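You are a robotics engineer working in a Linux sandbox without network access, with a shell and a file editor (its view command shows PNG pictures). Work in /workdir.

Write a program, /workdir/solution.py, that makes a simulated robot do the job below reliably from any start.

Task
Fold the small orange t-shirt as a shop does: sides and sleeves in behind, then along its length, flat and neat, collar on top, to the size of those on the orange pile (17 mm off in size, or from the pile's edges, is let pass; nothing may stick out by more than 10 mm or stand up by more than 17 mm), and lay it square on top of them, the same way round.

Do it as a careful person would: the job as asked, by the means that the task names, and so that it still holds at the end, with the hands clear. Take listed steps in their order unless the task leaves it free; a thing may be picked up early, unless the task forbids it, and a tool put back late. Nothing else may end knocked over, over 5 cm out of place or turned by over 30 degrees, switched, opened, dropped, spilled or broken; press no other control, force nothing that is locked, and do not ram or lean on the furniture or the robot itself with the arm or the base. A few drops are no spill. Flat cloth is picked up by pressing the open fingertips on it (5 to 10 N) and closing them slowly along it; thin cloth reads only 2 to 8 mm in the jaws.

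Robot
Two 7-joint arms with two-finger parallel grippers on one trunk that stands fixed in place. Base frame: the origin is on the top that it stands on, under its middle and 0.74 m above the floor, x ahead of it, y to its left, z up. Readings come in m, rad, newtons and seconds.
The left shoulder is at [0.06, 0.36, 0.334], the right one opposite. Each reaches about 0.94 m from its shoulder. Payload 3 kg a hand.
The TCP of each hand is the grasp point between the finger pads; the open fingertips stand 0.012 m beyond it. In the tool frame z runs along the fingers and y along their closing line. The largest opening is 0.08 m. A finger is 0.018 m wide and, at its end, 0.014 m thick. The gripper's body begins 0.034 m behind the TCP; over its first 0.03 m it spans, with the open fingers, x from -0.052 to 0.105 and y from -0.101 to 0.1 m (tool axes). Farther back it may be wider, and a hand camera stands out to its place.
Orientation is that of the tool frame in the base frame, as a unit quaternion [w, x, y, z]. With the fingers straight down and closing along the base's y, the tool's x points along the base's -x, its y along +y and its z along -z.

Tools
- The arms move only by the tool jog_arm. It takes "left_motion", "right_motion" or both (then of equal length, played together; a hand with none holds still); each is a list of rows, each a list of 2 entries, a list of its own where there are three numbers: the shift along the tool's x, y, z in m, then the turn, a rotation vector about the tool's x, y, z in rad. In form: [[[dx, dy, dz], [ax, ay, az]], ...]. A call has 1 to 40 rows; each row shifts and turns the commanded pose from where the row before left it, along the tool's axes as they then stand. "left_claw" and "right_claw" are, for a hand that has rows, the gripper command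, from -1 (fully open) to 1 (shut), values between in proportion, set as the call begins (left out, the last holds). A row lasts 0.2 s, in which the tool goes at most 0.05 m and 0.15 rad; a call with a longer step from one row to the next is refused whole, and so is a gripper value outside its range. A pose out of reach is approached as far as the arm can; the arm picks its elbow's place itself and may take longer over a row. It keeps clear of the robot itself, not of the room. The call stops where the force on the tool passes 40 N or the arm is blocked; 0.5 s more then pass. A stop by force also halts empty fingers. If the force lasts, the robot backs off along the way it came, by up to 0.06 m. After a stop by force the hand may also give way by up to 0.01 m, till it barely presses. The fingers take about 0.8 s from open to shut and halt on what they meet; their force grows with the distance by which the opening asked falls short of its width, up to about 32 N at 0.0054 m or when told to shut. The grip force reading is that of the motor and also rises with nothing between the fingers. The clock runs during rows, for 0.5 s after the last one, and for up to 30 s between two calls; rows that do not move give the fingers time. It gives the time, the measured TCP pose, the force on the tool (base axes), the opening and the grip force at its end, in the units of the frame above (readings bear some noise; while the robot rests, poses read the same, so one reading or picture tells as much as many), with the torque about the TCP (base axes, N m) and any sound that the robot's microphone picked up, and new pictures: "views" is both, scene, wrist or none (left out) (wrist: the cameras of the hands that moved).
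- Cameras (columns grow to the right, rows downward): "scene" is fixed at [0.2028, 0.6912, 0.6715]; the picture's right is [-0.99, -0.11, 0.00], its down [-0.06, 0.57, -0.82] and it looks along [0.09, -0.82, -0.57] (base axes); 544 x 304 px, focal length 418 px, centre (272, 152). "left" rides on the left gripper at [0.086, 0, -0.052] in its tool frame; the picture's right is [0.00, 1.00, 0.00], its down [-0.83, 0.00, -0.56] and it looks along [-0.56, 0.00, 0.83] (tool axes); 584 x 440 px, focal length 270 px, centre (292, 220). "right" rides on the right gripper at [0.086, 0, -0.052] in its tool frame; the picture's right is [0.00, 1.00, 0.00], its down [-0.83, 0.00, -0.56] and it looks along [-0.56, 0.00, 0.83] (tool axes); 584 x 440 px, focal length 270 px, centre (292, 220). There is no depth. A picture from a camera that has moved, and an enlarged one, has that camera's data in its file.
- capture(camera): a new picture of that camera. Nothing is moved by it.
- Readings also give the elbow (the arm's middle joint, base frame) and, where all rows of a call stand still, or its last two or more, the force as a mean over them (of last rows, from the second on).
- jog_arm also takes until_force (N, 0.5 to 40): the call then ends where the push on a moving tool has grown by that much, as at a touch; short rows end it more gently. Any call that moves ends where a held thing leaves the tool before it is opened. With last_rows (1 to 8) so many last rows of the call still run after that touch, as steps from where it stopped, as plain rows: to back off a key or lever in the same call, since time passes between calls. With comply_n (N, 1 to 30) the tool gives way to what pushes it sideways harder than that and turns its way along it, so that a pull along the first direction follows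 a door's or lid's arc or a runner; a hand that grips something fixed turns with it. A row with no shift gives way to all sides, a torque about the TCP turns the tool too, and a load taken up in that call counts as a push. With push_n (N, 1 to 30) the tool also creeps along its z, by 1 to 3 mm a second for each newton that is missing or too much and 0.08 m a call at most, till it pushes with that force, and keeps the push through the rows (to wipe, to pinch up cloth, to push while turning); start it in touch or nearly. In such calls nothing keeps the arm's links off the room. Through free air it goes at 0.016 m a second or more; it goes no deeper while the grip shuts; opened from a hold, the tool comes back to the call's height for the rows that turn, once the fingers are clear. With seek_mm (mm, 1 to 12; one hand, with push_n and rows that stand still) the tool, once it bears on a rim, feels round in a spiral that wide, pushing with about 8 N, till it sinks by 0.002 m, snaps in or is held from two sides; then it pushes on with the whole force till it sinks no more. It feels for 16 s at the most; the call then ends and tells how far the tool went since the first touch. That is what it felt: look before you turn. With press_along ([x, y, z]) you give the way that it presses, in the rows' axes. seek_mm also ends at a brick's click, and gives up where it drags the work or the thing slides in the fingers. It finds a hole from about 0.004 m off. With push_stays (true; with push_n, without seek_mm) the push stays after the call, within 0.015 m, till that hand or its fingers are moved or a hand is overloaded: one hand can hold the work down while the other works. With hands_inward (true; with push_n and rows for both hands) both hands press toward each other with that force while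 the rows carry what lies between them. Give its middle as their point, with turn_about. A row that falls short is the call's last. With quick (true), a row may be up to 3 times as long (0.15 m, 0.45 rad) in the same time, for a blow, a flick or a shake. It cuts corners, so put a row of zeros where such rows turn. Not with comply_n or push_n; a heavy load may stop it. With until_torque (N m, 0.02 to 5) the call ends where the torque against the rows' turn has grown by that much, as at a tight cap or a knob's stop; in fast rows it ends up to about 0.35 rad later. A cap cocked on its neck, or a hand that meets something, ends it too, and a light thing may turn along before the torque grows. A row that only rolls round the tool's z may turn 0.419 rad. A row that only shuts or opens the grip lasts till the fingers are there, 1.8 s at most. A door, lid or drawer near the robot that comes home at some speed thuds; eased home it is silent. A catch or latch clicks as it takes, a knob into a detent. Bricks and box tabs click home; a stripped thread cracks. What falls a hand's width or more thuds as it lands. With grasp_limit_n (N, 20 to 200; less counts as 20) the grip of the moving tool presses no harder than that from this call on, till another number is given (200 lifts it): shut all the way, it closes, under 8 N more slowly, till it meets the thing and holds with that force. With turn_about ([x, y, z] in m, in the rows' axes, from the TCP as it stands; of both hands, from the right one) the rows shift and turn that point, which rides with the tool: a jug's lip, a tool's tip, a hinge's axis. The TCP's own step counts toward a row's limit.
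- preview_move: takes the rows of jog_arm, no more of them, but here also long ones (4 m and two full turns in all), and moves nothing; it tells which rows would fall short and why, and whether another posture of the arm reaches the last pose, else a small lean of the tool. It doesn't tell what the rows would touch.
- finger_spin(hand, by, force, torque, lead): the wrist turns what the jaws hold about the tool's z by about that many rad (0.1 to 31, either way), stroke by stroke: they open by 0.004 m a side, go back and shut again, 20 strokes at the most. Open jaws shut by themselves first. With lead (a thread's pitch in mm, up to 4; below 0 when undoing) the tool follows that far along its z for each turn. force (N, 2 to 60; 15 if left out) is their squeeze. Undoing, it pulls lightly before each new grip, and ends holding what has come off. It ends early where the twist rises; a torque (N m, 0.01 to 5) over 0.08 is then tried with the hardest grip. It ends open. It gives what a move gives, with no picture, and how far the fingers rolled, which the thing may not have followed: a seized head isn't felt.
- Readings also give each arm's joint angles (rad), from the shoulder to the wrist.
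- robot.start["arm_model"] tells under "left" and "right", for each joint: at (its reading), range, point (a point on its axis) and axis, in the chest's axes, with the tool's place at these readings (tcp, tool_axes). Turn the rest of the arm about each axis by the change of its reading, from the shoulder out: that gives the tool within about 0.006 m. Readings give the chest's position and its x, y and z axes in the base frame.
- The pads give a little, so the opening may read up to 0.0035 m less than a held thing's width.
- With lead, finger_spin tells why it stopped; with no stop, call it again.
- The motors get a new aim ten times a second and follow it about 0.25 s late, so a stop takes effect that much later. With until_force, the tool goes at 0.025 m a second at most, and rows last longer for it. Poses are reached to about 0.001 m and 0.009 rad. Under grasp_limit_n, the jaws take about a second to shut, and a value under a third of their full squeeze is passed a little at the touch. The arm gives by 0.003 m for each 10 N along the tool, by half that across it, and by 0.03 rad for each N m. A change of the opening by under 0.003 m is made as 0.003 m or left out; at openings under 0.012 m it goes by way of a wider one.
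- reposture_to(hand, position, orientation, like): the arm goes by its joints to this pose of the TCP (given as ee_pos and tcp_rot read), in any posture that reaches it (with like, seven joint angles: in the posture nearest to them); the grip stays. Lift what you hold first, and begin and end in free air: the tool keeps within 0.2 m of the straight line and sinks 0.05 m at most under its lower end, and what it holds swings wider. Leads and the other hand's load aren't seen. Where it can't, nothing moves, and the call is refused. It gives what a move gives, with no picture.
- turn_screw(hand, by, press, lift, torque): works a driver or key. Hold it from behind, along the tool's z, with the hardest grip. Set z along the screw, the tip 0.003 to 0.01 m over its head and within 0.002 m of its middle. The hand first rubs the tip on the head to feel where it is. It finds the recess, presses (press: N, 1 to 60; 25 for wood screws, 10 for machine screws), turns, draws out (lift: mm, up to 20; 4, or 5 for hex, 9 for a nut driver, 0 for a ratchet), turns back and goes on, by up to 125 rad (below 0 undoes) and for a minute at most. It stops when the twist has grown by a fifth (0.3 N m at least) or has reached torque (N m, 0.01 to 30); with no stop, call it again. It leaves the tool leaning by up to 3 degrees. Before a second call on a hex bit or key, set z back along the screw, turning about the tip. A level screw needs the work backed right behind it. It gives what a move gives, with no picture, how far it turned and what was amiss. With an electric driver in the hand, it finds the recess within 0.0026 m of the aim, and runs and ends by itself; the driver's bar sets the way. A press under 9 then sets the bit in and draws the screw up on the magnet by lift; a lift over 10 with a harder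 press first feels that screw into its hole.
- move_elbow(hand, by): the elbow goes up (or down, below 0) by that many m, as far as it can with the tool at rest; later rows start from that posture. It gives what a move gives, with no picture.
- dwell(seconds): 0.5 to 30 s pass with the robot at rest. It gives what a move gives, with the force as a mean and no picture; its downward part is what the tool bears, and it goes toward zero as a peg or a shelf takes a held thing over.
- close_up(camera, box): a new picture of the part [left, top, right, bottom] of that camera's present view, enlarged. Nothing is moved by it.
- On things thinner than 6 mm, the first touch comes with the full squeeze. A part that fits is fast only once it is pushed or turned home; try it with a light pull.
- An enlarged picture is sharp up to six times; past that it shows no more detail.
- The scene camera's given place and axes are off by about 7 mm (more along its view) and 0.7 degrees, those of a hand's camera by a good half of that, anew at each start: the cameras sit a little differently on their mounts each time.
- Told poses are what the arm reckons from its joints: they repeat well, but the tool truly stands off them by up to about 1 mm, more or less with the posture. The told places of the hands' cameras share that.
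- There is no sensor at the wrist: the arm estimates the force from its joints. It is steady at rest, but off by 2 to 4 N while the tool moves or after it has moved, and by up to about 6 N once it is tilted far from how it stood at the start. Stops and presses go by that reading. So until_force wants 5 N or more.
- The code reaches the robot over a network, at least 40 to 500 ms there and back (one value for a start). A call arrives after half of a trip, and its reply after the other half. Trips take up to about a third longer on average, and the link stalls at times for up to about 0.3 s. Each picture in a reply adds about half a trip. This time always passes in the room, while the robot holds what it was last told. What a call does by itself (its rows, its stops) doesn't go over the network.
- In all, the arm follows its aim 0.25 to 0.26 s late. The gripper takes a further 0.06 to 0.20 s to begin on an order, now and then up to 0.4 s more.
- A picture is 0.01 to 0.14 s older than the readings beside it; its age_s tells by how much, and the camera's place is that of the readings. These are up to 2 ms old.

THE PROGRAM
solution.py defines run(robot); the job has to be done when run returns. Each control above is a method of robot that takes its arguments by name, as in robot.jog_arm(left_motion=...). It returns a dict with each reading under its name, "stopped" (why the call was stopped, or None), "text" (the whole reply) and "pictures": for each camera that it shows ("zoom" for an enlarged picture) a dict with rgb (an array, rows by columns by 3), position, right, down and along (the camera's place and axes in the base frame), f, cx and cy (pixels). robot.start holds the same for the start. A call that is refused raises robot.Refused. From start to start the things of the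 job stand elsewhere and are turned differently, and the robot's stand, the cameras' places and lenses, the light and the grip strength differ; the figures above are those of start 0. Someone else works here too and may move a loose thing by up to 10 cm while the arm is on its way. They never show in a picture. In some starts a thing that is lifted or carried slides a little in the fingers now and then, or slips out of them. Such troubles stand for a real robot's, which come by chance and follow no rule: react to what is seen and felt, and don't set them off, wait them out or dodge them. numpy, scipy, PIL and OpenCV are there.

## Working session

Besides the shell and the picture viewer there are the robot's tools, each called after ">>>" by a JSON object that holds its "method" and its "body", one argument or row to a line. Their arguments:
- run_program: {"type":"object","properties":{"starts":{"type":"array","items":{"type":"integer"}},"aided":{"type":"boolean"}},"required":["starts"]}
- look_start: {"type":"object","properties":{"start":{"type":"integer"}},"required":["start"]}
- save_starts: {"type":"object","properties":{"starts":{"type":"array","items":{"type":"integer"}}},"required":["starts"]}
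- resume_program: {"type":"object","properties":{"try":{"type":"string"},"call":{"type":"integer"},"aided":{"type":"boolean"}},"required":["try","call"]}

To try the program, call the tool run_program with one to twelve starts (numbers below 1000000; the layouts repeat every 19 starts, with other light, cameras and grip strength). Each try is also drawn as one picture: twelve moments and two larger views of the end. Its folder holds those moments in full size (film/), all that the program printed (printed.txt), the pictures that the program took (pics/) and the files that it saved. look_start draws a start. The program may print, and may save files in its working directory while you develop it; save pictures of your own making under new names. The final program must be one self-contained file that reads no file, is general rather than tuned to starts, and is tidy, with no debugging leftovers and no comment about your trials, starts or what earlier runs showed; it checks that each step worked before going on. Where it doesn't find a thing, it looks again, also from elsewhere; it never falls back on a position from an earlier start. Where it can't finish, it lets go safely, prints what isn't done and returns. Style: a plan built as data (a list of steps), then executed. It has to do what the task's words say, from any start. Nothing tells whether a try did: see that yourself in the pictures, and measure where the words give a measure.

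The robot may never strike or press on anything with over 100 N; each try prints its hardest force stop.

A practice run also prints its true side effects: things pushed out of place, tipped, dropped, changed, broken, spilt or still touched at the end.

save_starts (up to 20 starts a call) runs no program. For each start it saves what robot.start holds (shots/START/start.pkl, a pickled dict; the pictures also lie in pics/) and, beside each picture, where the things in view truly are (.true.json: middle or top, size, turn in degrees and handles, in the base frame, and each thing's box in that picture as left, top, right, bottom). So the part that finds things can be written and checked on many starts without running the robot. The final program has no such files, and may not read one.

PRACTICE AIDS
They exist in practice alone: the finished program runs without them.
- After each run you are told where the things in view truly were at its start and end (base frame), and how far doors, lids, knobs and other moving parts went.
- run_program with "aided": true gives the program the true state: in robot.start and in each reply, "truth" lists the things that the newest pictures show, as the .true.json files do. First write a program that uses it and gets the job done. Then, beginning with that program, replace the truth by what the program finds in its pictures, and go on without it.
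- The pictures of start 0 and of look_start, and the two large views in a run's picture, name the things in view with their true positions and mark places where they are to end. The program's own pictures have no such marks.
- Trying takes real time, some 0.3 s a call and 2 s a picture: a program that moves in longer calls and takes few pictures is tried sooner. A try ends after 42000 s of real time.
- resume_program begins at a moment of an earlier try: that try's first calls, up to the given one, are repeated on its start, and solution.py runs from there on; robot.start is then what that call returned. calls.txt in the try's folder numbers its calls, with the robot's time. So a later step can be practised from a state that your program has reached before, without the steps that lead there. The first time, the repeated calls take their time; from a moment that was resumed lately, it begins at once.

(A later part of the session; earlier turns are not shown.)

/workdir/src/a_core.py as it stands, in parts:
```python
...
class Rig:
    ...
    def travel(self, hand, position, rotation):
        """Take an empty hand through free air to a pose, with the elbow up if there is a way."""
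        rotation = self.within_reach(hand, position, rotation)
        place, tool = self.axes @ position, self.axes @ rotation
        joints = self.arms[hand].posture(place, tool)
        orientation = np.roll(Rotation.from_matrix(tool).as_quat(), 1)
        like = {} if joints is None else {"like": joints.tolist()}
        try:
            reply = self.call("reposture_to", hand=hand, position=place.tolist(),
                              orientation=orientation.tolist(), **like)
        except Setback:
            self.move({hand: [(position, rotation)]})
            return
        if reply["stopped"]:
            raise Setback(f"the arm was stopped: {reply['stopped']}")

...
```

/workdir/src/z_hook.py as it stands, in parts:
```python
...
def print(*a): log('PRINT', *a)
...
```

View /tmp/v.png

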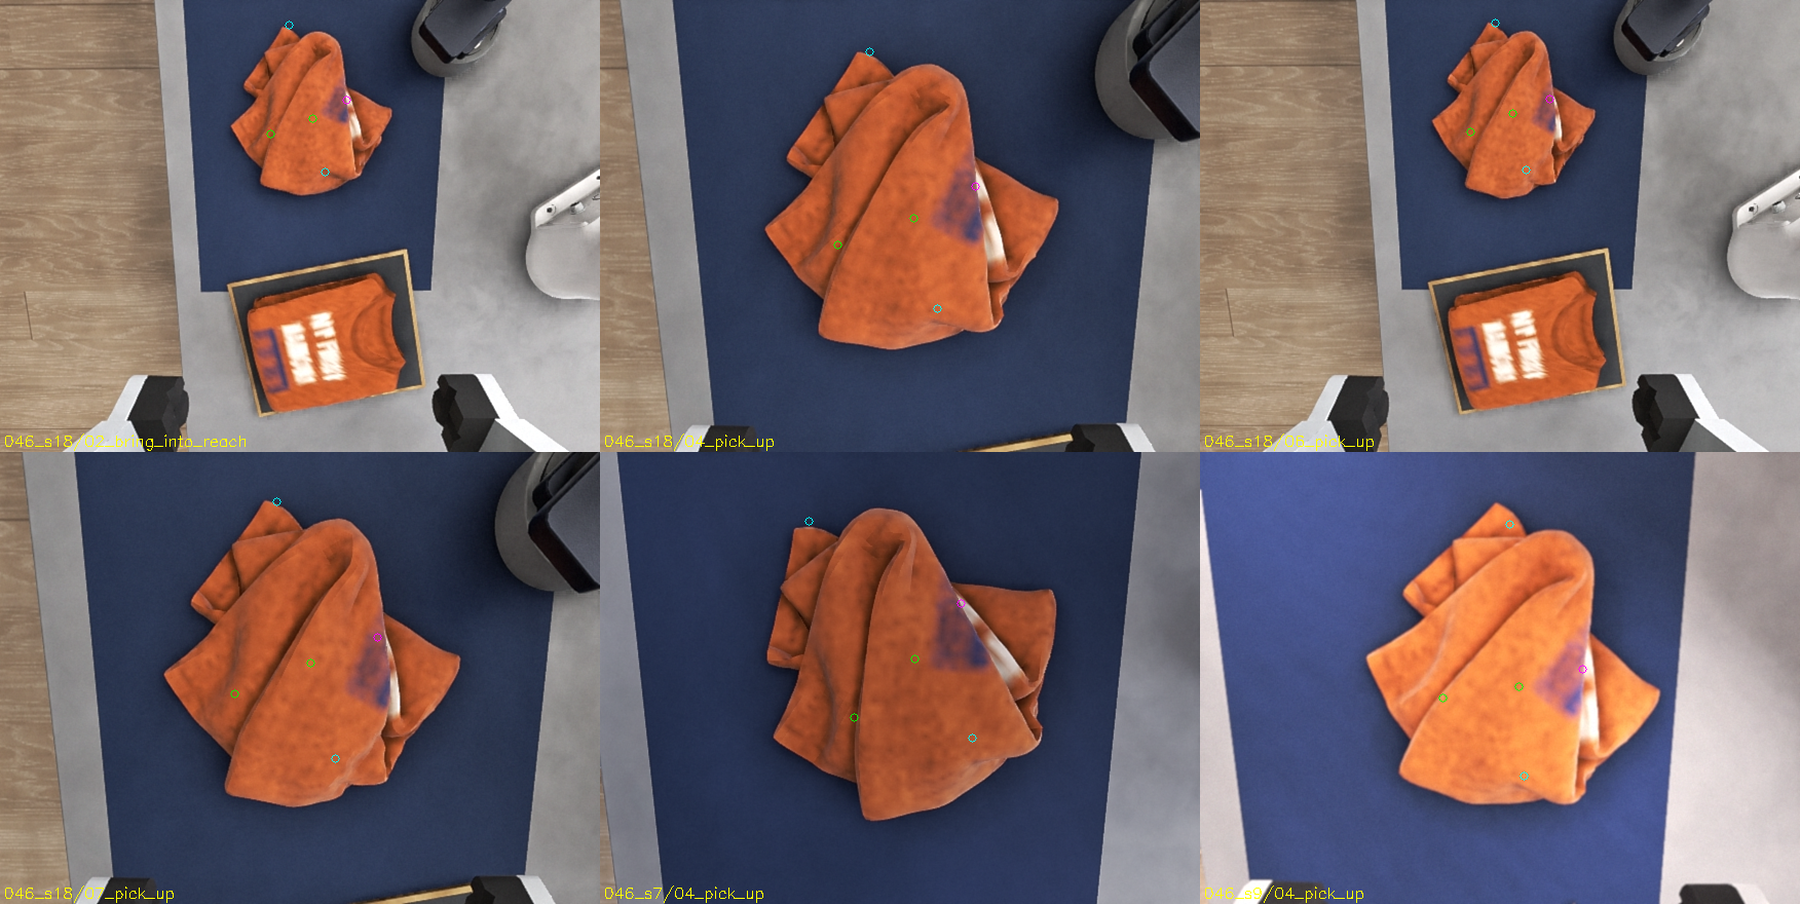

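```bash
cd /workdir && f() { sed -e 's/F \[[^]]*\]//g; s/  */ /g; s/\[ /[/g; s/ \]/]/g; s/jog_arm//; s/reposture_to/REP/' | cut -c1-210; }; sed -n 28,50p runs/045_start9/poses.txt | grep -v close_up | f; echo; awk '$1>=93 && $1<=128' runs/045_start4/poses.txt | grep -v close_up | f;  awk '$1>=162 && $1<=186' runs/045_start4/poses.txt | grep -v close_up | f; python3 - <<'E'
import pickle,numpy as np
s=pickle.load(open('/workdir/shots/0/start.pkl','rb')); print(np.array(s['arm_model']['left']['range']).round(2).tolist()); print(np.array(s['arm_model']['right']['range']).round(2).tolist())
E
```

```text
28 make_room REP L [0.62 0.08 0.32] [-0.38 -0.62 -0.01 2.69 -0.01 1.07 -0.13] w 0.08 R [0.12 -0.239 0.599] [1.22 -0.6 -0.16 1.94 -0.1 1.8 1.15] w 0.0023 
29 draw_out  L [0.62 0.08 0.32] [-0.38 -0.62 -0.01 2.69 -0.01 1.07 -0.13] w 0.08 R [0.511 -0.102 0.561] [1.24 0.32 -0.25 1.26 0.11 0.98 1.09] w 0.0023 
30 draw_out  L [0.62 0.08 0.32] [-0.38 -0.62 -0.01 2.69 -0.01 1.07 -0.13] w 0.08 R [0.099 -0.348 0.19] [0.98 -0.48 -0.43 2.92 -0.28 0.74 0.91] w 0.0023 
31 take_hem_corner REP L [0.391 -0.156 0.241] [0.52 -0.33 0. 2.66 0.04 0.89 0.26] w 0.08 R [0.099 -0.348 0.19] [0.98 -0.48 -0.42 2.92 -0.28 0.74 0.91] w 0.0023 
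33 take_hem_corner  L [0.371 -0.097 0.07] [0.5 0.04 0.04 2.93 -0.02 0.22 0.36] w 0.0361 R [0.099 -0.348 0.19] [0.98 -0.48 -0.42 2.92 -0.28 0.74 0.91] w 0.0023 
34 take_hem_corner  L [0.37 -0.096 0.019] [0.53 0.28 0. 2.88 -0.08 0.03 0.4] w 0.0361 R [0.099 -0.348 0.191] [0.98 -0.48 -0.42 2.92 -0.28 0.74 0.91] w 0.0023 
35 take_hem_corner  L [0.37 -0.096 0.018] [0.53 0.28 0. 2.88 -0.08 0.03 0.4] w 0.0361 R [0.099 -0.348 0.19] [0.98 -0.48 -0.42 2.92 -0.28 0.74 0.91] w 0.0023 
36 take_hem_corner  L [0.373 -0.094 0.02] [-0.11 0.33 0.49 2.91 -0.09 -0.04 0.24] w 0.0361 R [0.099 -0.348 0.191] [0.98 -0.48 -0.42 2.92 -0.28 0.74 0.91] w 0.0023 
37 take_hem_corner  L [0.373 -0.095 0.018] [-0.09 0.34 0.48 2.91 -0.09 -0.05 0.24] w 0.0363 R [0.099 -0.348 0.19] [0.98 -0.48 -0.42 2.92 -0.28 0.74 0.91] w 0.0023 
38 take_hem_corner  L [0.372 -0.095 0.015] [-0.08 0.35 0.46 2.9 -0.09 -0.05 0.23] w 0.0028 R [0.099 -0.348 0.19] [0.98 -0.48 -0.42 2.92 -0.28 0.74 0.91] w 0.0023 
39 lay_doubled  L [0.209 -0.05 0.378] [-0.14 -1.47 0.75 2.64 0.78 1.84 0.82] w 0.0023 R [0.261 -0.417 0.381] [1.28 -0.28 -0.68 2.18 -0.19 1.19 -0.18] w 0.0023 
40 lay_doubled  L [0.21 -0.05 0.378] [-0.14 -1.47 0.75 2.64 0.78 1.84 0.82] w 0.0023 R [0.273 -0.496 0.379] [1.23 -0.15 -0.79 2.07 -0.12 1.18 -0.39] w 0.0023 
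41 lay_doubled  L [0.47 -0.059 0.121] [-0.98 -0.66 1.45 2.85 1.06 0.78 0.08] w 0.0023 R [0.461 -0.441 0.121] [1.06 0.78 -0.58 1.62 0.51 0.9 -0.64] w 0.0023 
42 lay_doubled  L [0.47 -0.059 0.121] [-0.98 -0.66 1.45 2.85 1.06 0.78 0.08] w 0.0023 R [0.439 -0.406 0.044] [1.07 0.84 -0.5 1.72 0.56 0.73 -0.64] w 0.0023 
43 lay_doubled  L [0.47 -0.059 0.121] [-0.98 -0.66 1.45 2.85 1.06 0.78 0.08] w 0.0023 R [0.439 -0.406 0.044] [1.07 0.84 -0.5 1.72 0.56 0.73 -0.64] w 0.0403 
44 lay_doubled  L [0.47 -0.059 0.121] [-0.98 -0.66 1.45 2.85 1.06 0.78 0.08] w 0.0023 R [0.44 -0.411 0.104] [1.12 0.73 -0.57 1.74 0.52 0.82 -0.62] w 0.0403 
45 lay_doubled  L [0.47 -0.059 0.121] [-0.98 -0.66 1.45 2.85 1.06 0.78 0.08] w 0.0023 R [0.439 -0.41 0.175] [1.17 0.62 -0.64 1.74 0.45 0.93 -0.58] w 0.08 
46 take_other_sleeve  L [0.47 -0.059 0.121] [-0.98 -0.66 1.45 2.85 1.06 0.78 0.08] w 0.0023 R [0.238 -0.17 0.241] [1.62 -0.09 -0.54 2.39 -0.11 0.91 -0.33] w 0.08 
48 take_other_sleeve  L [0.47 -0.059 0.121] [-0.98 -0.66 1.45 2.85 1.06 0.78 0.08] w 0.0023 R [0.238 -0.17 0.236] [1.62 -0.08 -0.55 2.4 -0.09 0.9 -0.35] w 0.0357 
49 take_other_sleeve  L [0.47 -0.059 0.121] [-0.98 -0.66 1.45 2.85 1.06 0.78 0.08] w 0.0023 R [0.237 -0.17 0.305] [1.67 -0.2 -0.58 2.31 -0.16 1.08 -0.3] w 0.0357 
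50 take_other_sleeve  L [0.47 -0.059 0.121] [-0.98 -0.66 1.45 2.85 1.06 0.78 0.08] w 0.0023 R [0.238 -0.17 0.305] [1.67 -0.2 -0.58 2.31 -0.16 1.08 -0.3] w 0.0357 

93 take_hem_corner  L [0.366 -0.117 0.019] [0.56 0.3 0.02 2.86 0.02 -0.02 0.05] w 0.0357 R [0.101 -0.348 0.19] [0.67 -0.44 -0.06 2.92 -0.03 0.7 0.73] w 0.0025 
94 take_hem_corner  L [0.366 -0.117 0.016] [0.56 0.32 0.02 2.86 0.02 -0.03 0.05] w 0.0357 R [0.101 -0.348 0.19] [0.67 -0.44 -0.06 2.92 -0.03 0.7 0.73] w 0.0025 
95 take_hem_corner  L [0.366 -0.118 0.015] [0.59 0.32 0. 2.86 0.02 -0.04 0.05] w 0.0042 R [0.101 -0.348 0.19] [0.67 -0.44 -0.06 2.92 -0.03 0.7 0.73] w 0.0025 
96 lay_doubled  L [0.211 -0.052 0.378] [0.52 -1.02 0.44 2.7 0.37 1.44 1.32] w 0.0036 R [0.263 -0.417 0.379] [0.8 -0.21 -0.24 2.17 -0.06 1.18 -0.28] w 0.0025 
97 lay_doubled  L [0.212 -0.052 0.378] [0.52 -1.02 0.43 2.7 0.37 1.44 1.32] w 0.0036 R [0.272 -0.494 0.379] [0.73 -0.11 -0.32 2.07 -0.04 1.18 -0.44] w 0.0025 
98 lay_doubled  L [0.469 -0.06 0.12] [0.07 -0.17 0.17 2.94 0.07 0.42 0.75] w 0.0036 R [0.461 -0.439 0.121] [0.78 0.69 -0.23 1.64 0.21 0.83 -0.47] w 0.0025 
99 lay_doubled  L [0.469 -0.06 0.12] [0.07 -0.17 0.17 2.94 0.07 0.42 0.75] w 0.0036 R [0.44 -0.352 0.045] [0.89 0.75 -0.21 1.77 0.24 0.64 -0.38] w 0.0025 
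100 lay_doubled  L [0.469 -0.06 0.12] [0.07 -0.17 0.17 2.94 0.07 0.42 0.75] w 0.0036 R [0.44 -0.352 0.045] [0.89 0.75 -0.2 1.77 0.24 0.64 -0.38] w 0.0405 
101 lay_doubled  L [0.469 -0.06 0.12] [0.08 -0.17 0.17 2.94 0.07 0.42 0.75] w 0.0036 R [0.441 -0.357 0.104] [0.9 0.63 -0.22 1.79 0.21 0.74 -0.36] w 0.0405 
102 lay_doubled  L [0.469 -0.06 0.12] [0.08 -0.17 0.17 2.94 0.07 0.42 0.75] w 0.0036 R [0.44 -0.357 0.174] [0.91 0.51 -0.24 1.79 0.16 0.86 -0.34] w 0.08 
103 take_other_sleeve REP L [0.469 -0.06 0.12] [0.07 -0.17 0.17 2.94 0.07 0.42 0.75] w 0.0036 R [0.238 -0.17 0.24] [1.1 -0.07 -0.03 2.39 -0.05 0.9 -0.39] w 0.08 
105 take_other_sleeve  L [0.47 -0.06 0.12] [0.07 -0.17 0.17 2.94 0.07 0.42 0.75] w 0.0036 R [0.254 -0.143 0.07] [1.07 0.34 0.03 2.42 -0.04 0.38 -0.66] w 0.0363 
106 take_other_sleeve  L [0.47 -0.06 0.12] [0.07 -0.17 0.17 2.94 0.07 0.42 0.75] w 0.0036 R [0.255 -0.143 0.019] [1.07 0.49 0.03 2.38 -0.05 0.27 -0.64] w 0.0363 
107 take_other_sleeve  L [0.47 -0.06 0.12] [0.07 -0.17 0.17 2.94 0.07 0.42 0.75] w 0.0036 R [0.254 -0.144 0.017] [1.07 0.5 0.03 2.38 -0.05 0.27 -0.64] w 0.0365 
108 take_other_sleeve  L [0.47 -0.06 0.12] [0.07 -0.17 0.17 2.94 0.07 0.42 0.75] w 0.0036 R [0.255 -0.143 0.015] [1.07 0.5 0.02 2.38 -0.06 0.26 -0.64] w 0.0019 
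109 lay_flat  L [0.452 -0.523 0.411] [0.34 0.5 0.33 1.27 -0.18 1.14 1.3] w 0.0036 R [0.155 -0.479 0.501] [0.77 -0.5 -0.34 2.1 -0.16 1.51 -1.11] w 0.0019 
110 lay_flat  L [0.512 -0.144 0.024] [0.29 0.37 -0.04 2.56 -0.21 0.32 1.08] w 0.0038 R [0.204 -0.191 0.028] [0.98 0.38 0.12 2.53 1.08 0.22 -0.6] w 0.0017 
111 lay_flat  L [0.512 -0.144 0.024] [0.3 0.37 -0.06 2.56 -0.22 0.32 1.09] w 0.0258 R [0.203 -0.19 0.028] [0.98 0.38 0.12 2.54 1.08 0.22 -0.6] w 0.0258 
112 lay_flat  L [0.508 -0.164 0.084] [0.3 0.22 -0.01 2.54 -0.16 0.5 1.05] w 0.0258 R [0.2 -0.21 0.089] [1.01 0.16 0.01 2.64 0.82 0.34 -0.39] w 0.0258 
113 lay_flat  L [0.508 -0.164 0.154] [0.29 0.02 0. 2.55 -0.13 0.69 1.02] w 0.08 R [0.2 -0.21 0.158] [1. -0.06 -0.04 2.68 0.54 0.49 -0.14] w 0.08 
114 take_fold_line REP L [0.508 -0.164 0.154] [0.29 0.02 0. 2.55 -0.13 0.69 1.02] w 0.08 R [0.029 -0.6 0.301] [-0.12 -0.46 0. 2.62 0. 0.98 -0.55] w 0.08 
115 take_fold_line REP L [0.317 -0.258 0.399] [0.5 -0.02 0.24 1.87 -0.01 1.69 -0.04] w 0.08 R [0.03 -0.6 0.3] [-0.11 -0.45 0. 2.62 0. 0.98 -0.55] w 0.08 
117 take_fold_line REP L [0.522 -0.257 0.119] [0.35 0.28 -0. 2.33 0. 0.53 0.88] w 0.08 R [0.03 -0.6 0.3] [-0.11 -0.45 0. 2.62 0. 0.98 -0.55] w 0.08 
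118 take_fold_line REP L [0.522 -0.257 0.12] [0.35 0.28 -0.01 2.33 -0. 0.53 0.88] w 0.08 R [0.16 -0.221 0.12] [0.82 -0.03 0.17 2.79 0.02 0.39 -2.71] w 0.08 
119 take_fold_line  L [0.522 -0.258 0.071] [0.34 0.4 0. 2.31 0.01 0.44 0.87] w 0.0401 R [0.16 -0.22 0.07] [0.82 0.15 0.14 2.78 -0.09 0.22 -2.64] w 0.0401 
120 take_fold_line  L [0.522 -0.256 0.018] [0.34 0.54 0. 2.28 0.02 0.33 0.87] w 0.0401 R [0.16 -0.222 0.019] [0.89 0.35 0.05 2.73 -0.2 0.07 -2.56] w 0.0401 
121 take_fold_line  L [0.522 -0.257 0.014] [0.34 0.55 0. 2.28 0.02 0.32 0.87] w 0.0401 R [0.16 -0.222 0.016] [0.89 0.36 0.04 2.73 -0.2 0.06 -2.55] w 0.0401 
122 take_fold_line  L [0.522 -0.257 0.014] [0.34 0.55 0. 2.28 0.02 0.32 0.87] w 0.0027 R [0.161 -0.221 0.015] [0.9 0.36 0.03 2.72 -0.21 0.05 -2.54] w 0.0038 
123 lay_folded  L [0.452 -0.55 0.406] [0.55 0.52 0.05 1.25 -0.03 1. 1.23] w 0.0027 R [0.079 -0.49 0.409] [0.56 -0.7 -0.29 2.49 -0.19 1.34 -3.38] w 0.0038 
124 lay_folded  L [0.522 -0.096 0.021] [0.3 0.34 -0.14 2.67 -0.2 0.23 1.] w 0.0025 R [0.151 -0.036 0.023] [0.59 0.63 0.84 2.53 1.02 -0.18 -3.53] w 0.0036 
125 lay_folded  L [0.522 -0.096 0.021] [0.3 0.34 -0.14 2.67 -0.2 0.23 1.] w 0.0255 R [0.152 -0.036 0.024] [0.6 0.62 0.84 2.53 1.02 -0.17 -3.53] w 0.0255 
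126 lay_folded  L [0.533 -0.097 0.081] [0.28 0.14 -0.14 2.69 -0.19 0.41 0.95] w 0.0255 R [0.139 -0.034 0.083] [0.52 0.36 0.94 2.66 0.88 -0.01 -3.27] w 0.0256 
127 lay_folded  L [0.533 -0.097 0.151] [0.28 -0.08 -0.13 2.7 -0.18 0.62 0.93] w 0.08 R [0.14 -0.034 0.153] [0.38 -0.03 1.08 2.68 1.01 0.33 -3.24] w 0.08 
128 check_flat REP L [0.533 -0.097 0.151] [0.28 -0.08 -0.13 2.7 -0.18 0.62 0.93] w 0.08 R [0.03 -0.6 0.3] [-0.12 -0.45 0. 2.62 0. 0.97 -0.55] w 0.08 
163 take_free_side REP L [0.464 -0.296 0.12] [0.48 0.31 -0.01 2.28 0.01 0.56 1.06] w 0.08 R [0.03 -0.6 0.299] [-0.12 -0.45 0.01 2.62 0.01 0.97 -0.56] w 0.08 
164 take_free_side REP L [0.464 -0.296 0.12] [0.48 0.31 -0.01 2.28 0.01 0.56 1.06] w 0.08 R [0.174 -0.31 0.12] [0.67 -0.02 0.08 2.77 -0.01 0.39 0.16] w 0.08 
165 take_free_side  L [0.464 -0.296 0.07] [0.48 0.43 -0.01 2.27 0. 0.44 1.07] w 0.0401 R [0.174 -0.31 0.07] [0.73 0.16 0.02 2.76 -0. 0.22 0.15] w 0.0401 
166 take_free_side  L [0.464 -0.296 0.019] [0.48 0.56 -0.01 2.24 0. 0.35 1.06] w 0.0401 R [0.175 -0.311 0.02] [0.73 0.35 0.01 2.71 -0.02 0.08 0.16] w 0.0401 
167 take_free_side  L [0.464 -0.295 0.015] [0.48 0.57 -0.01 2.23 0. 0.34 1.07] w 0.0401 R [0.174 -0.311 0.016] [0.73 0.36 0.01 2.71 -0.02 0.07 0.16] w 0.0401 
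168 take_free_side  L [0.463 -0.296 0.015] [0.49 0.57 -0.02 2.23 0. 0.34 1.07] w 0.003 R [0.175 -0.311 0.016] [0.73 0.36 0.01 2.71 -0.02 0.07 0.16] w 0.0025 
169 fold_second_side  L [0.452 -0.314 0.025] [0.36 0.57 0.15 2.33 0.19 0. 1.08] w 0.003 R [0.154 -0.246 0.04] [0.96 0.29 0.07 2.61 -1.01 0.64 1.18] w 0.0023 
170 fold_second_side  L [0.452 -0.315 0.025] [0.36 0.57 0.15 2.33 0.19 0. 1.08] w 0.026 R [0.154 -0.246 0.04] [0.96 0.29 0.07 2.61 -1. 0.64 1.18] w 0.0262 
171 fold_second_side  L [0.452 -0.293 0.086] [0.32 0.36 0.17 2.44 0.2 0.09 1.07] w 0.026 R [0.153 -0.223 0.1] [0.97 0.1 0.15 2.64 -0.79 0.75 1.02] w 0.0262 
172 fold_second_side  L [0.452 -0.292 0.156] [0.33 0.17 0.16 2.47 0.2 0.26 1.09] w 0.08 R [0.154 -0.224 0.17] [0.98 -0.1 0.18 2.66 -0.62 0.89 0.84] w 0.0794 
173 fold_hem_up REP L [0.452 -0.293 0.155] [0.33 0.17 0.16 2.47 0.2 0.26 1.09] w 0.08 R [0.029 -0.6 0.3] [-0.11 -0.45 0. 2.62 0. 0.98 -0.55] w 0.0794 
174 fold_hem_up REP L [0.27 -0.349 0.339] [0.79 0.3 0.04 1.6 0. 1.64 0.05] w 0.08 R [0.03 -0.599 0.3] [-0.11 -0.45 0. 2.62 0. 0.98 -0.55] w 0.0794 
176 fold_hem_up REP L [0.484 -0.17 0.13] [0.44 0.05 -0.12 2.61 0.2 0.53 -0.67] w 0.08 R [0.03 -0.599 0.3] [-0.11 -0.45 0. 2.62 0. 0.98 -0.55] w 0.0794 
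177 fold_hem_up REP L [0.484 -0.17 0.13] [0.44 0.06 -0.12 2.61 0.2 0.53 -0.67] w 0.08 R [0.477 -0.389 0.13] [0.63 0.74 0.03 1.48 -0.04 1.03 -1.65] w 0.0794 
178 fold_hem_up  L [0.482 -0.208 0.072] [-0.07 0.32 0.39 2.49 -0.07 0.41 -0.45] w 0.0481 R [0.477 -0.351 0.072] [0.68 0.82 0.04 1.49 -0.04 0.93 -1.59] w 0.0475 
179 fold_hem_up  L [0.482 -0.209 0.021] [0. 0.47 0.3 2.45 -0.15 0.3 -0.4] w 0.0481 R [0.478 -0.35 0.021] [0.67 0.93 0.04 1.46 -0.05 0.86 -1.59] w 0.0477 
180 fold_hem_up  L [0.482 -0.208 0.018] [0. 0.48 0.3 2.45 -0.15 0.29 -0.39] w 0.0481 R [0.478 -0.35 0.017] [0.67 0.94 0.04 1.45 -0.05 0.86 -1.58] w 0.0475 
181 fold_hem_up  L [0.482 -0.21 0.015] [0.01 0.48 0.29 2.45 -0.16 0.28 -0.39] w 0.0034 R [0.478 -0.351 0.015] [0.67 0.93 0.04 1.46 -0.05 0.84 -1.59] w 0.0027 
182 fold_hem_up  L [0.205 -0.2 0.038] [0.53 0.36 0.36 2.59 -0.56 0.24 0.6] w 0.0034 R [0.2 -0.342 0.039] [0.63 0.31 0.03 2.64 -0.07 0.18 -1.59] w 0.0025 
183 fold_hem_up  L [0.205 -0.2 0.038] [0.53 0.36 0.36 2.59 -0.56 0.24 0.6] w 0.0264 R [0.2 -0.342 0.04] [0.63 0.31 0.03 2.64 -0.07 0.19 -1.59] w 0.0255 
184 fold_hem_up  L [0.17 -0.198 0.099] [-0.03 0.31 1.01 2.6 -0.62 0.46 0.71] w 0.0264 R [0.166 -0.341 0.1] [0.59 0.04 0.08 2.79 -0.02 0.32 -1.63] w 0.0255 
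185 fold_hem_up  L [0.17 -0.198 0.109] [-0.09 0.28 1.08 2.61 -0.56 0.47 0.67] w 0.08 R [0.166 -0.341 0.135] [-1.15 0.4 1.67 2.74 -0.77 0.59 -1.11] w 0.08 
[[-2.86, 2.86], [-1.73, 1.73], [-2.86, 2.86], [0.1, 3.04], [-2.86, 2.86], [-0.58, 3.12], [-3.65, 2.08]]
[[-2.86, 2.86], [-1.73, 1.73], [-2.86, 2.86], [0.1, 3.04], [-2.86, 2.86], [-0.58, 3.12], [-3.65, 2.08]]
```

```bash
cd /workdir && for d in runs/03[3-9]* runs/04[0-5]*; do [ -f $d/log.txt ] && awk -v d=$(basename $d) '/^STEP/{s=$2} /touch/ && (s=="take_fold_line"||s=="take_free_side"||s=="fold_hem_up"||s=="take_fold"){print d,s,$0}' $d/log.txt; done | sed 's/array//g; s/  */ /g; s/\[ /[/g; s/ \]/]/g; s/touch//' | sort -k2,2 -s | cut -c1-190
```

```text
035_start0 fold_hem_up  122 ('l', ([0.481, -0.154, 0.019]), 0.0025, [-1.9, 0.5, 5.6]) ('r', ([0.475, -0.29 , 0.019]), 0.003, [-1.5, 0.5, 6.4]) gap 0.136
036_start0 fold_hem_up  137 ('l', ([0.477, -0.173, 0.018]), 0.003, [-2.7, -0.4, 4.6]) ('r', ([0.467, -0.305, 0.018]), 0.003, [-1.0, -0.6, 6.7]) gap 0.132
038_start0 fold_hem_up  122 ('l', ([0.47 , -0.162, 0.017]), 0.0045, [-1.4, 0.1, 5.4]) ('r', ([0.469, -0.309, 0.016]), 0.003, [-0.3, 2.0, 5.9]) gap 0.147
039_start0 fold_hem_up  122 ('l', ([0.465, -0.16 , 0.016]), 0.0065, [-0.3, 0.8, 5.1]) ('r', ([0.463, -0.309, 0.016]), 0.007, [-0.4, 1.8, 5.8]) gap 0.149
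040_start0 fold_hem_up  122 ('l', ([0.465, -0.16 , 0.015]), 0.006, [-0.3, 1.3, 6.2]) ('r', ([0.463, -0.311, 0.016]), 0.005, [-0.8, 0.8, 6.1]) gap 0.151
044_start0 fold_hem_up  123 ('l', ([0.465, -0.158, 0.017]), 0.0047, [-1.5, 0.5, 5.5]) ('r', ([0.461, -0.301, 0.016]), 0.007, [-2.0, 1.3, 7.4]) gap 0.144
045_start4 fold_hem_up  181 ('l', ([0.482, -0.21 , 0.015]), 0.0034, [0.8, -2.2, 5.5]) ('r', ([0.478, -0.351, 0.015]), 0.0027, [-1.0, -1.1, 6.0]) gap 0.141
044_start0 take_fold  158 ('l', ([0.346, -0.129, 0.022]), 0.0047, [-1.8, -0.9, 6.5]) ('r', ([0.204, -0.123, 0.022]), 0.006, [0.5, 2.1, 5.4]) gap 0.143
033_start0 take_fold_line  81 ('l', ([0.414, -0.318, 0.015]), 0.0022, [-1.7, 1.1, 6.1]) ('r', ([0.062, -0.189, 0.016]), 0.004, [1.5, 1.5, 5.4]) gap 0.375
034_start0 take_fold_line  81 ('l', ([0.413, -0.32 , 0.015]), 0.0027, [0.2, 2.1, 6.4]) ('r', ([0.061, -0.189, 0.016]), 0.004, [1.2, 1.2, 5.3]) gap 0.376
034_start0 take_fold_line  95 ('l', ([0.47 , -0.297, 0.016]), 0.0025, [-1.6, -1.2, 7.0]) ('r', ([0.109, -0.17 , 0.015]), 0.0035, [0.5, 0.1, 6.2]) gap 0.383
034_start0 take_fold_line  109 ('l', ([0.449, -0.306, 0.015]), 0.0027, [-0.3, -0.9, 6.0]) ('r', ([0.096, -0.168, 0.015]), 0.004, [-1.2, 3.3, 5.6]) gap 0.379
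035_start0 take_fold_line  81 ('l', ([0.429, -0.274, 0.015]), 0.0043, [-0.8, 1.6, 6.3]) ('r', ([0.062, -0.195, 0.016]), 0.004, [1.0, 0.6, 5.9]) gap 0.376
035_start0 take_fold_line  95 ('l', ([0.509, -0.23 , 0.015]), 0.004, [-0.6, -0.3, 6.0]) ('r', ([0.13 , -0.181, 0.015]), 0.0037, [-0.9, 0.1, 5.4]) gap 0.382
045_start4 take_fold_line  122 ('l', ([0.522, -0.257, 0.014]), 0.0027, [1.1, 0.1, 6.0]) ('r', ([0.161, -0.221, 0.015]), 0.0038, [2.1, 0.1, 6.3]) gap 0.364
045_start4 take_fold_line  138 ('l', ([0.496, -0.22 , 0.015]), 0.0038, [-0.3, 0.1, 5.4]) ('r', ([0.114, -0.163, 0.015]), 0.0038, [2.4, -0.3, 6.0]) gap 0.386
045_start4 take_fold_line  154 ('l', ([0.509, -0.227, 0.015]), 0.0036, [0.2, -0.2, 5.9]) ('r', ([0.137, -0.164, 0.015]), 0.0036, [1.4, 0.8, 5.4]) gap 0.376
045_start7 take_fold_line  87 ('l', ([0.518, -0.146, 0.015]), 0.0029, [0.1, 0.7, 6.4]) ('r', ([0.163, -0.171, 0.014]), 0.0038, [-1.5, 1.3, 6.2]) gap 0.356
045_start9 take_fold_line  147 ('l', ([0.492, -0.261, 0.015]), 0.0041, [0.9, -0.7, 5.6]) ('r', ([0.131, -0.205, 0.015]), 0.0035, [-0.2, -0.8, 5.5]) gap 0.365
045_start9 take_fold_line  163 ('l', ([0.5 , -0.246, 0.015]), 0.0037, [0.4, 0.3, 4.6]) ('r', ([0.128, -0.176, 0.015]), 0.0037, [-0.2, -0.7, 5.4]) gap 0.379
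045_start9 take_fold_line  179 ('l', ([0.5 , -0.238, 0.015]), 0.0041, [0.5, 0.2, 6.7]) ('r', ([0.118, -0.175, 0.015]), 0.0039, [-0.3, -1.4, 5.7]) gap 0.387
045_start9 take_fold_line  195 ('l', ([0.507, -0.249, 0.015]), 0.0046, [0.2, -0.6, 6.7]) ('r', ([0.132, -0.162, 0.016]), 0.0046, [-0.6, -0.6, 6.0]) gap 0.385
045_start9 take_fold_line  211 ('l', ([0.49 , -0.23 , 0.015]), 0.0037, [1.3, -0.7, 5.4]) ('r', ([0.124, -0.149, 0.015]), 0.0039, [-1.0, 1.0, 9.2]) gap 0.376
045_start9 take_fold_line  227 ('l', ([0.491, -0.226, 0.015]), 0.0039, [0.7, 0.6, 6.3]) ('r', ([0.117, -0.15 , 0.015]), 0.0046, [-0.7, 0.2, 5.6]) gap 0.382
045_start9 take_fold_line  243 ('l', ([0.486, -0.244, 0.015]), 0.0039, [0.7, -0.2, 4.6]) ('r', ([0.13 , -0.127, 0.015]), 0.0041, [-0.2, -2.3, 8.5]) gap 0.375
035_start0 take_free_side  109 ('l', ([0.482, -0.278, 0.016]), 0.0022, [-3.3, -0.4, 6.1]) ('r', ([0.176, -0.324, 0.015]), 0.0015, [0.4, 2.3, 3.6]) gap 0.310
036_start0 take_free_side  109 ('l', ([0.483, -0.277, 0.015]), 0.0025, [-1.9, -1.4, 5.2]) ('r', ([0.175, -0.324, 0.015]), 0.0022, [-0.1, 2.2, 4.1]) gap 0.311
038_start0 take_free_side  109 ('l', ([0.483, -0.277, 0.015]), 0.0025, [0.4, 1.1, 5.8]) ('r', ([0.176, -0.323, 0.015]), 0.0022, [0.4, 1.9, 3.5]) gap 0.310
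044_start0 take_free_side  109 ('l', ([0.482, -0.277, 0.015]), 0.0025, [-1.5, -1.3, 5.6]) ('r', ([0.176, -0.324, 0.015]), 0.002, [-0.3, 2.1, 5.9]) gap 0.310
045_start4 take_free_side  168 ('l', ([0.463, -0.296, 0.015]), 0.003, [1.5, 0.1, 5.3]) ('r', ([0.175, -0.311, 0.016]), 0.0025, [0.8, 0.1, 4.4]) gap 0.289
```

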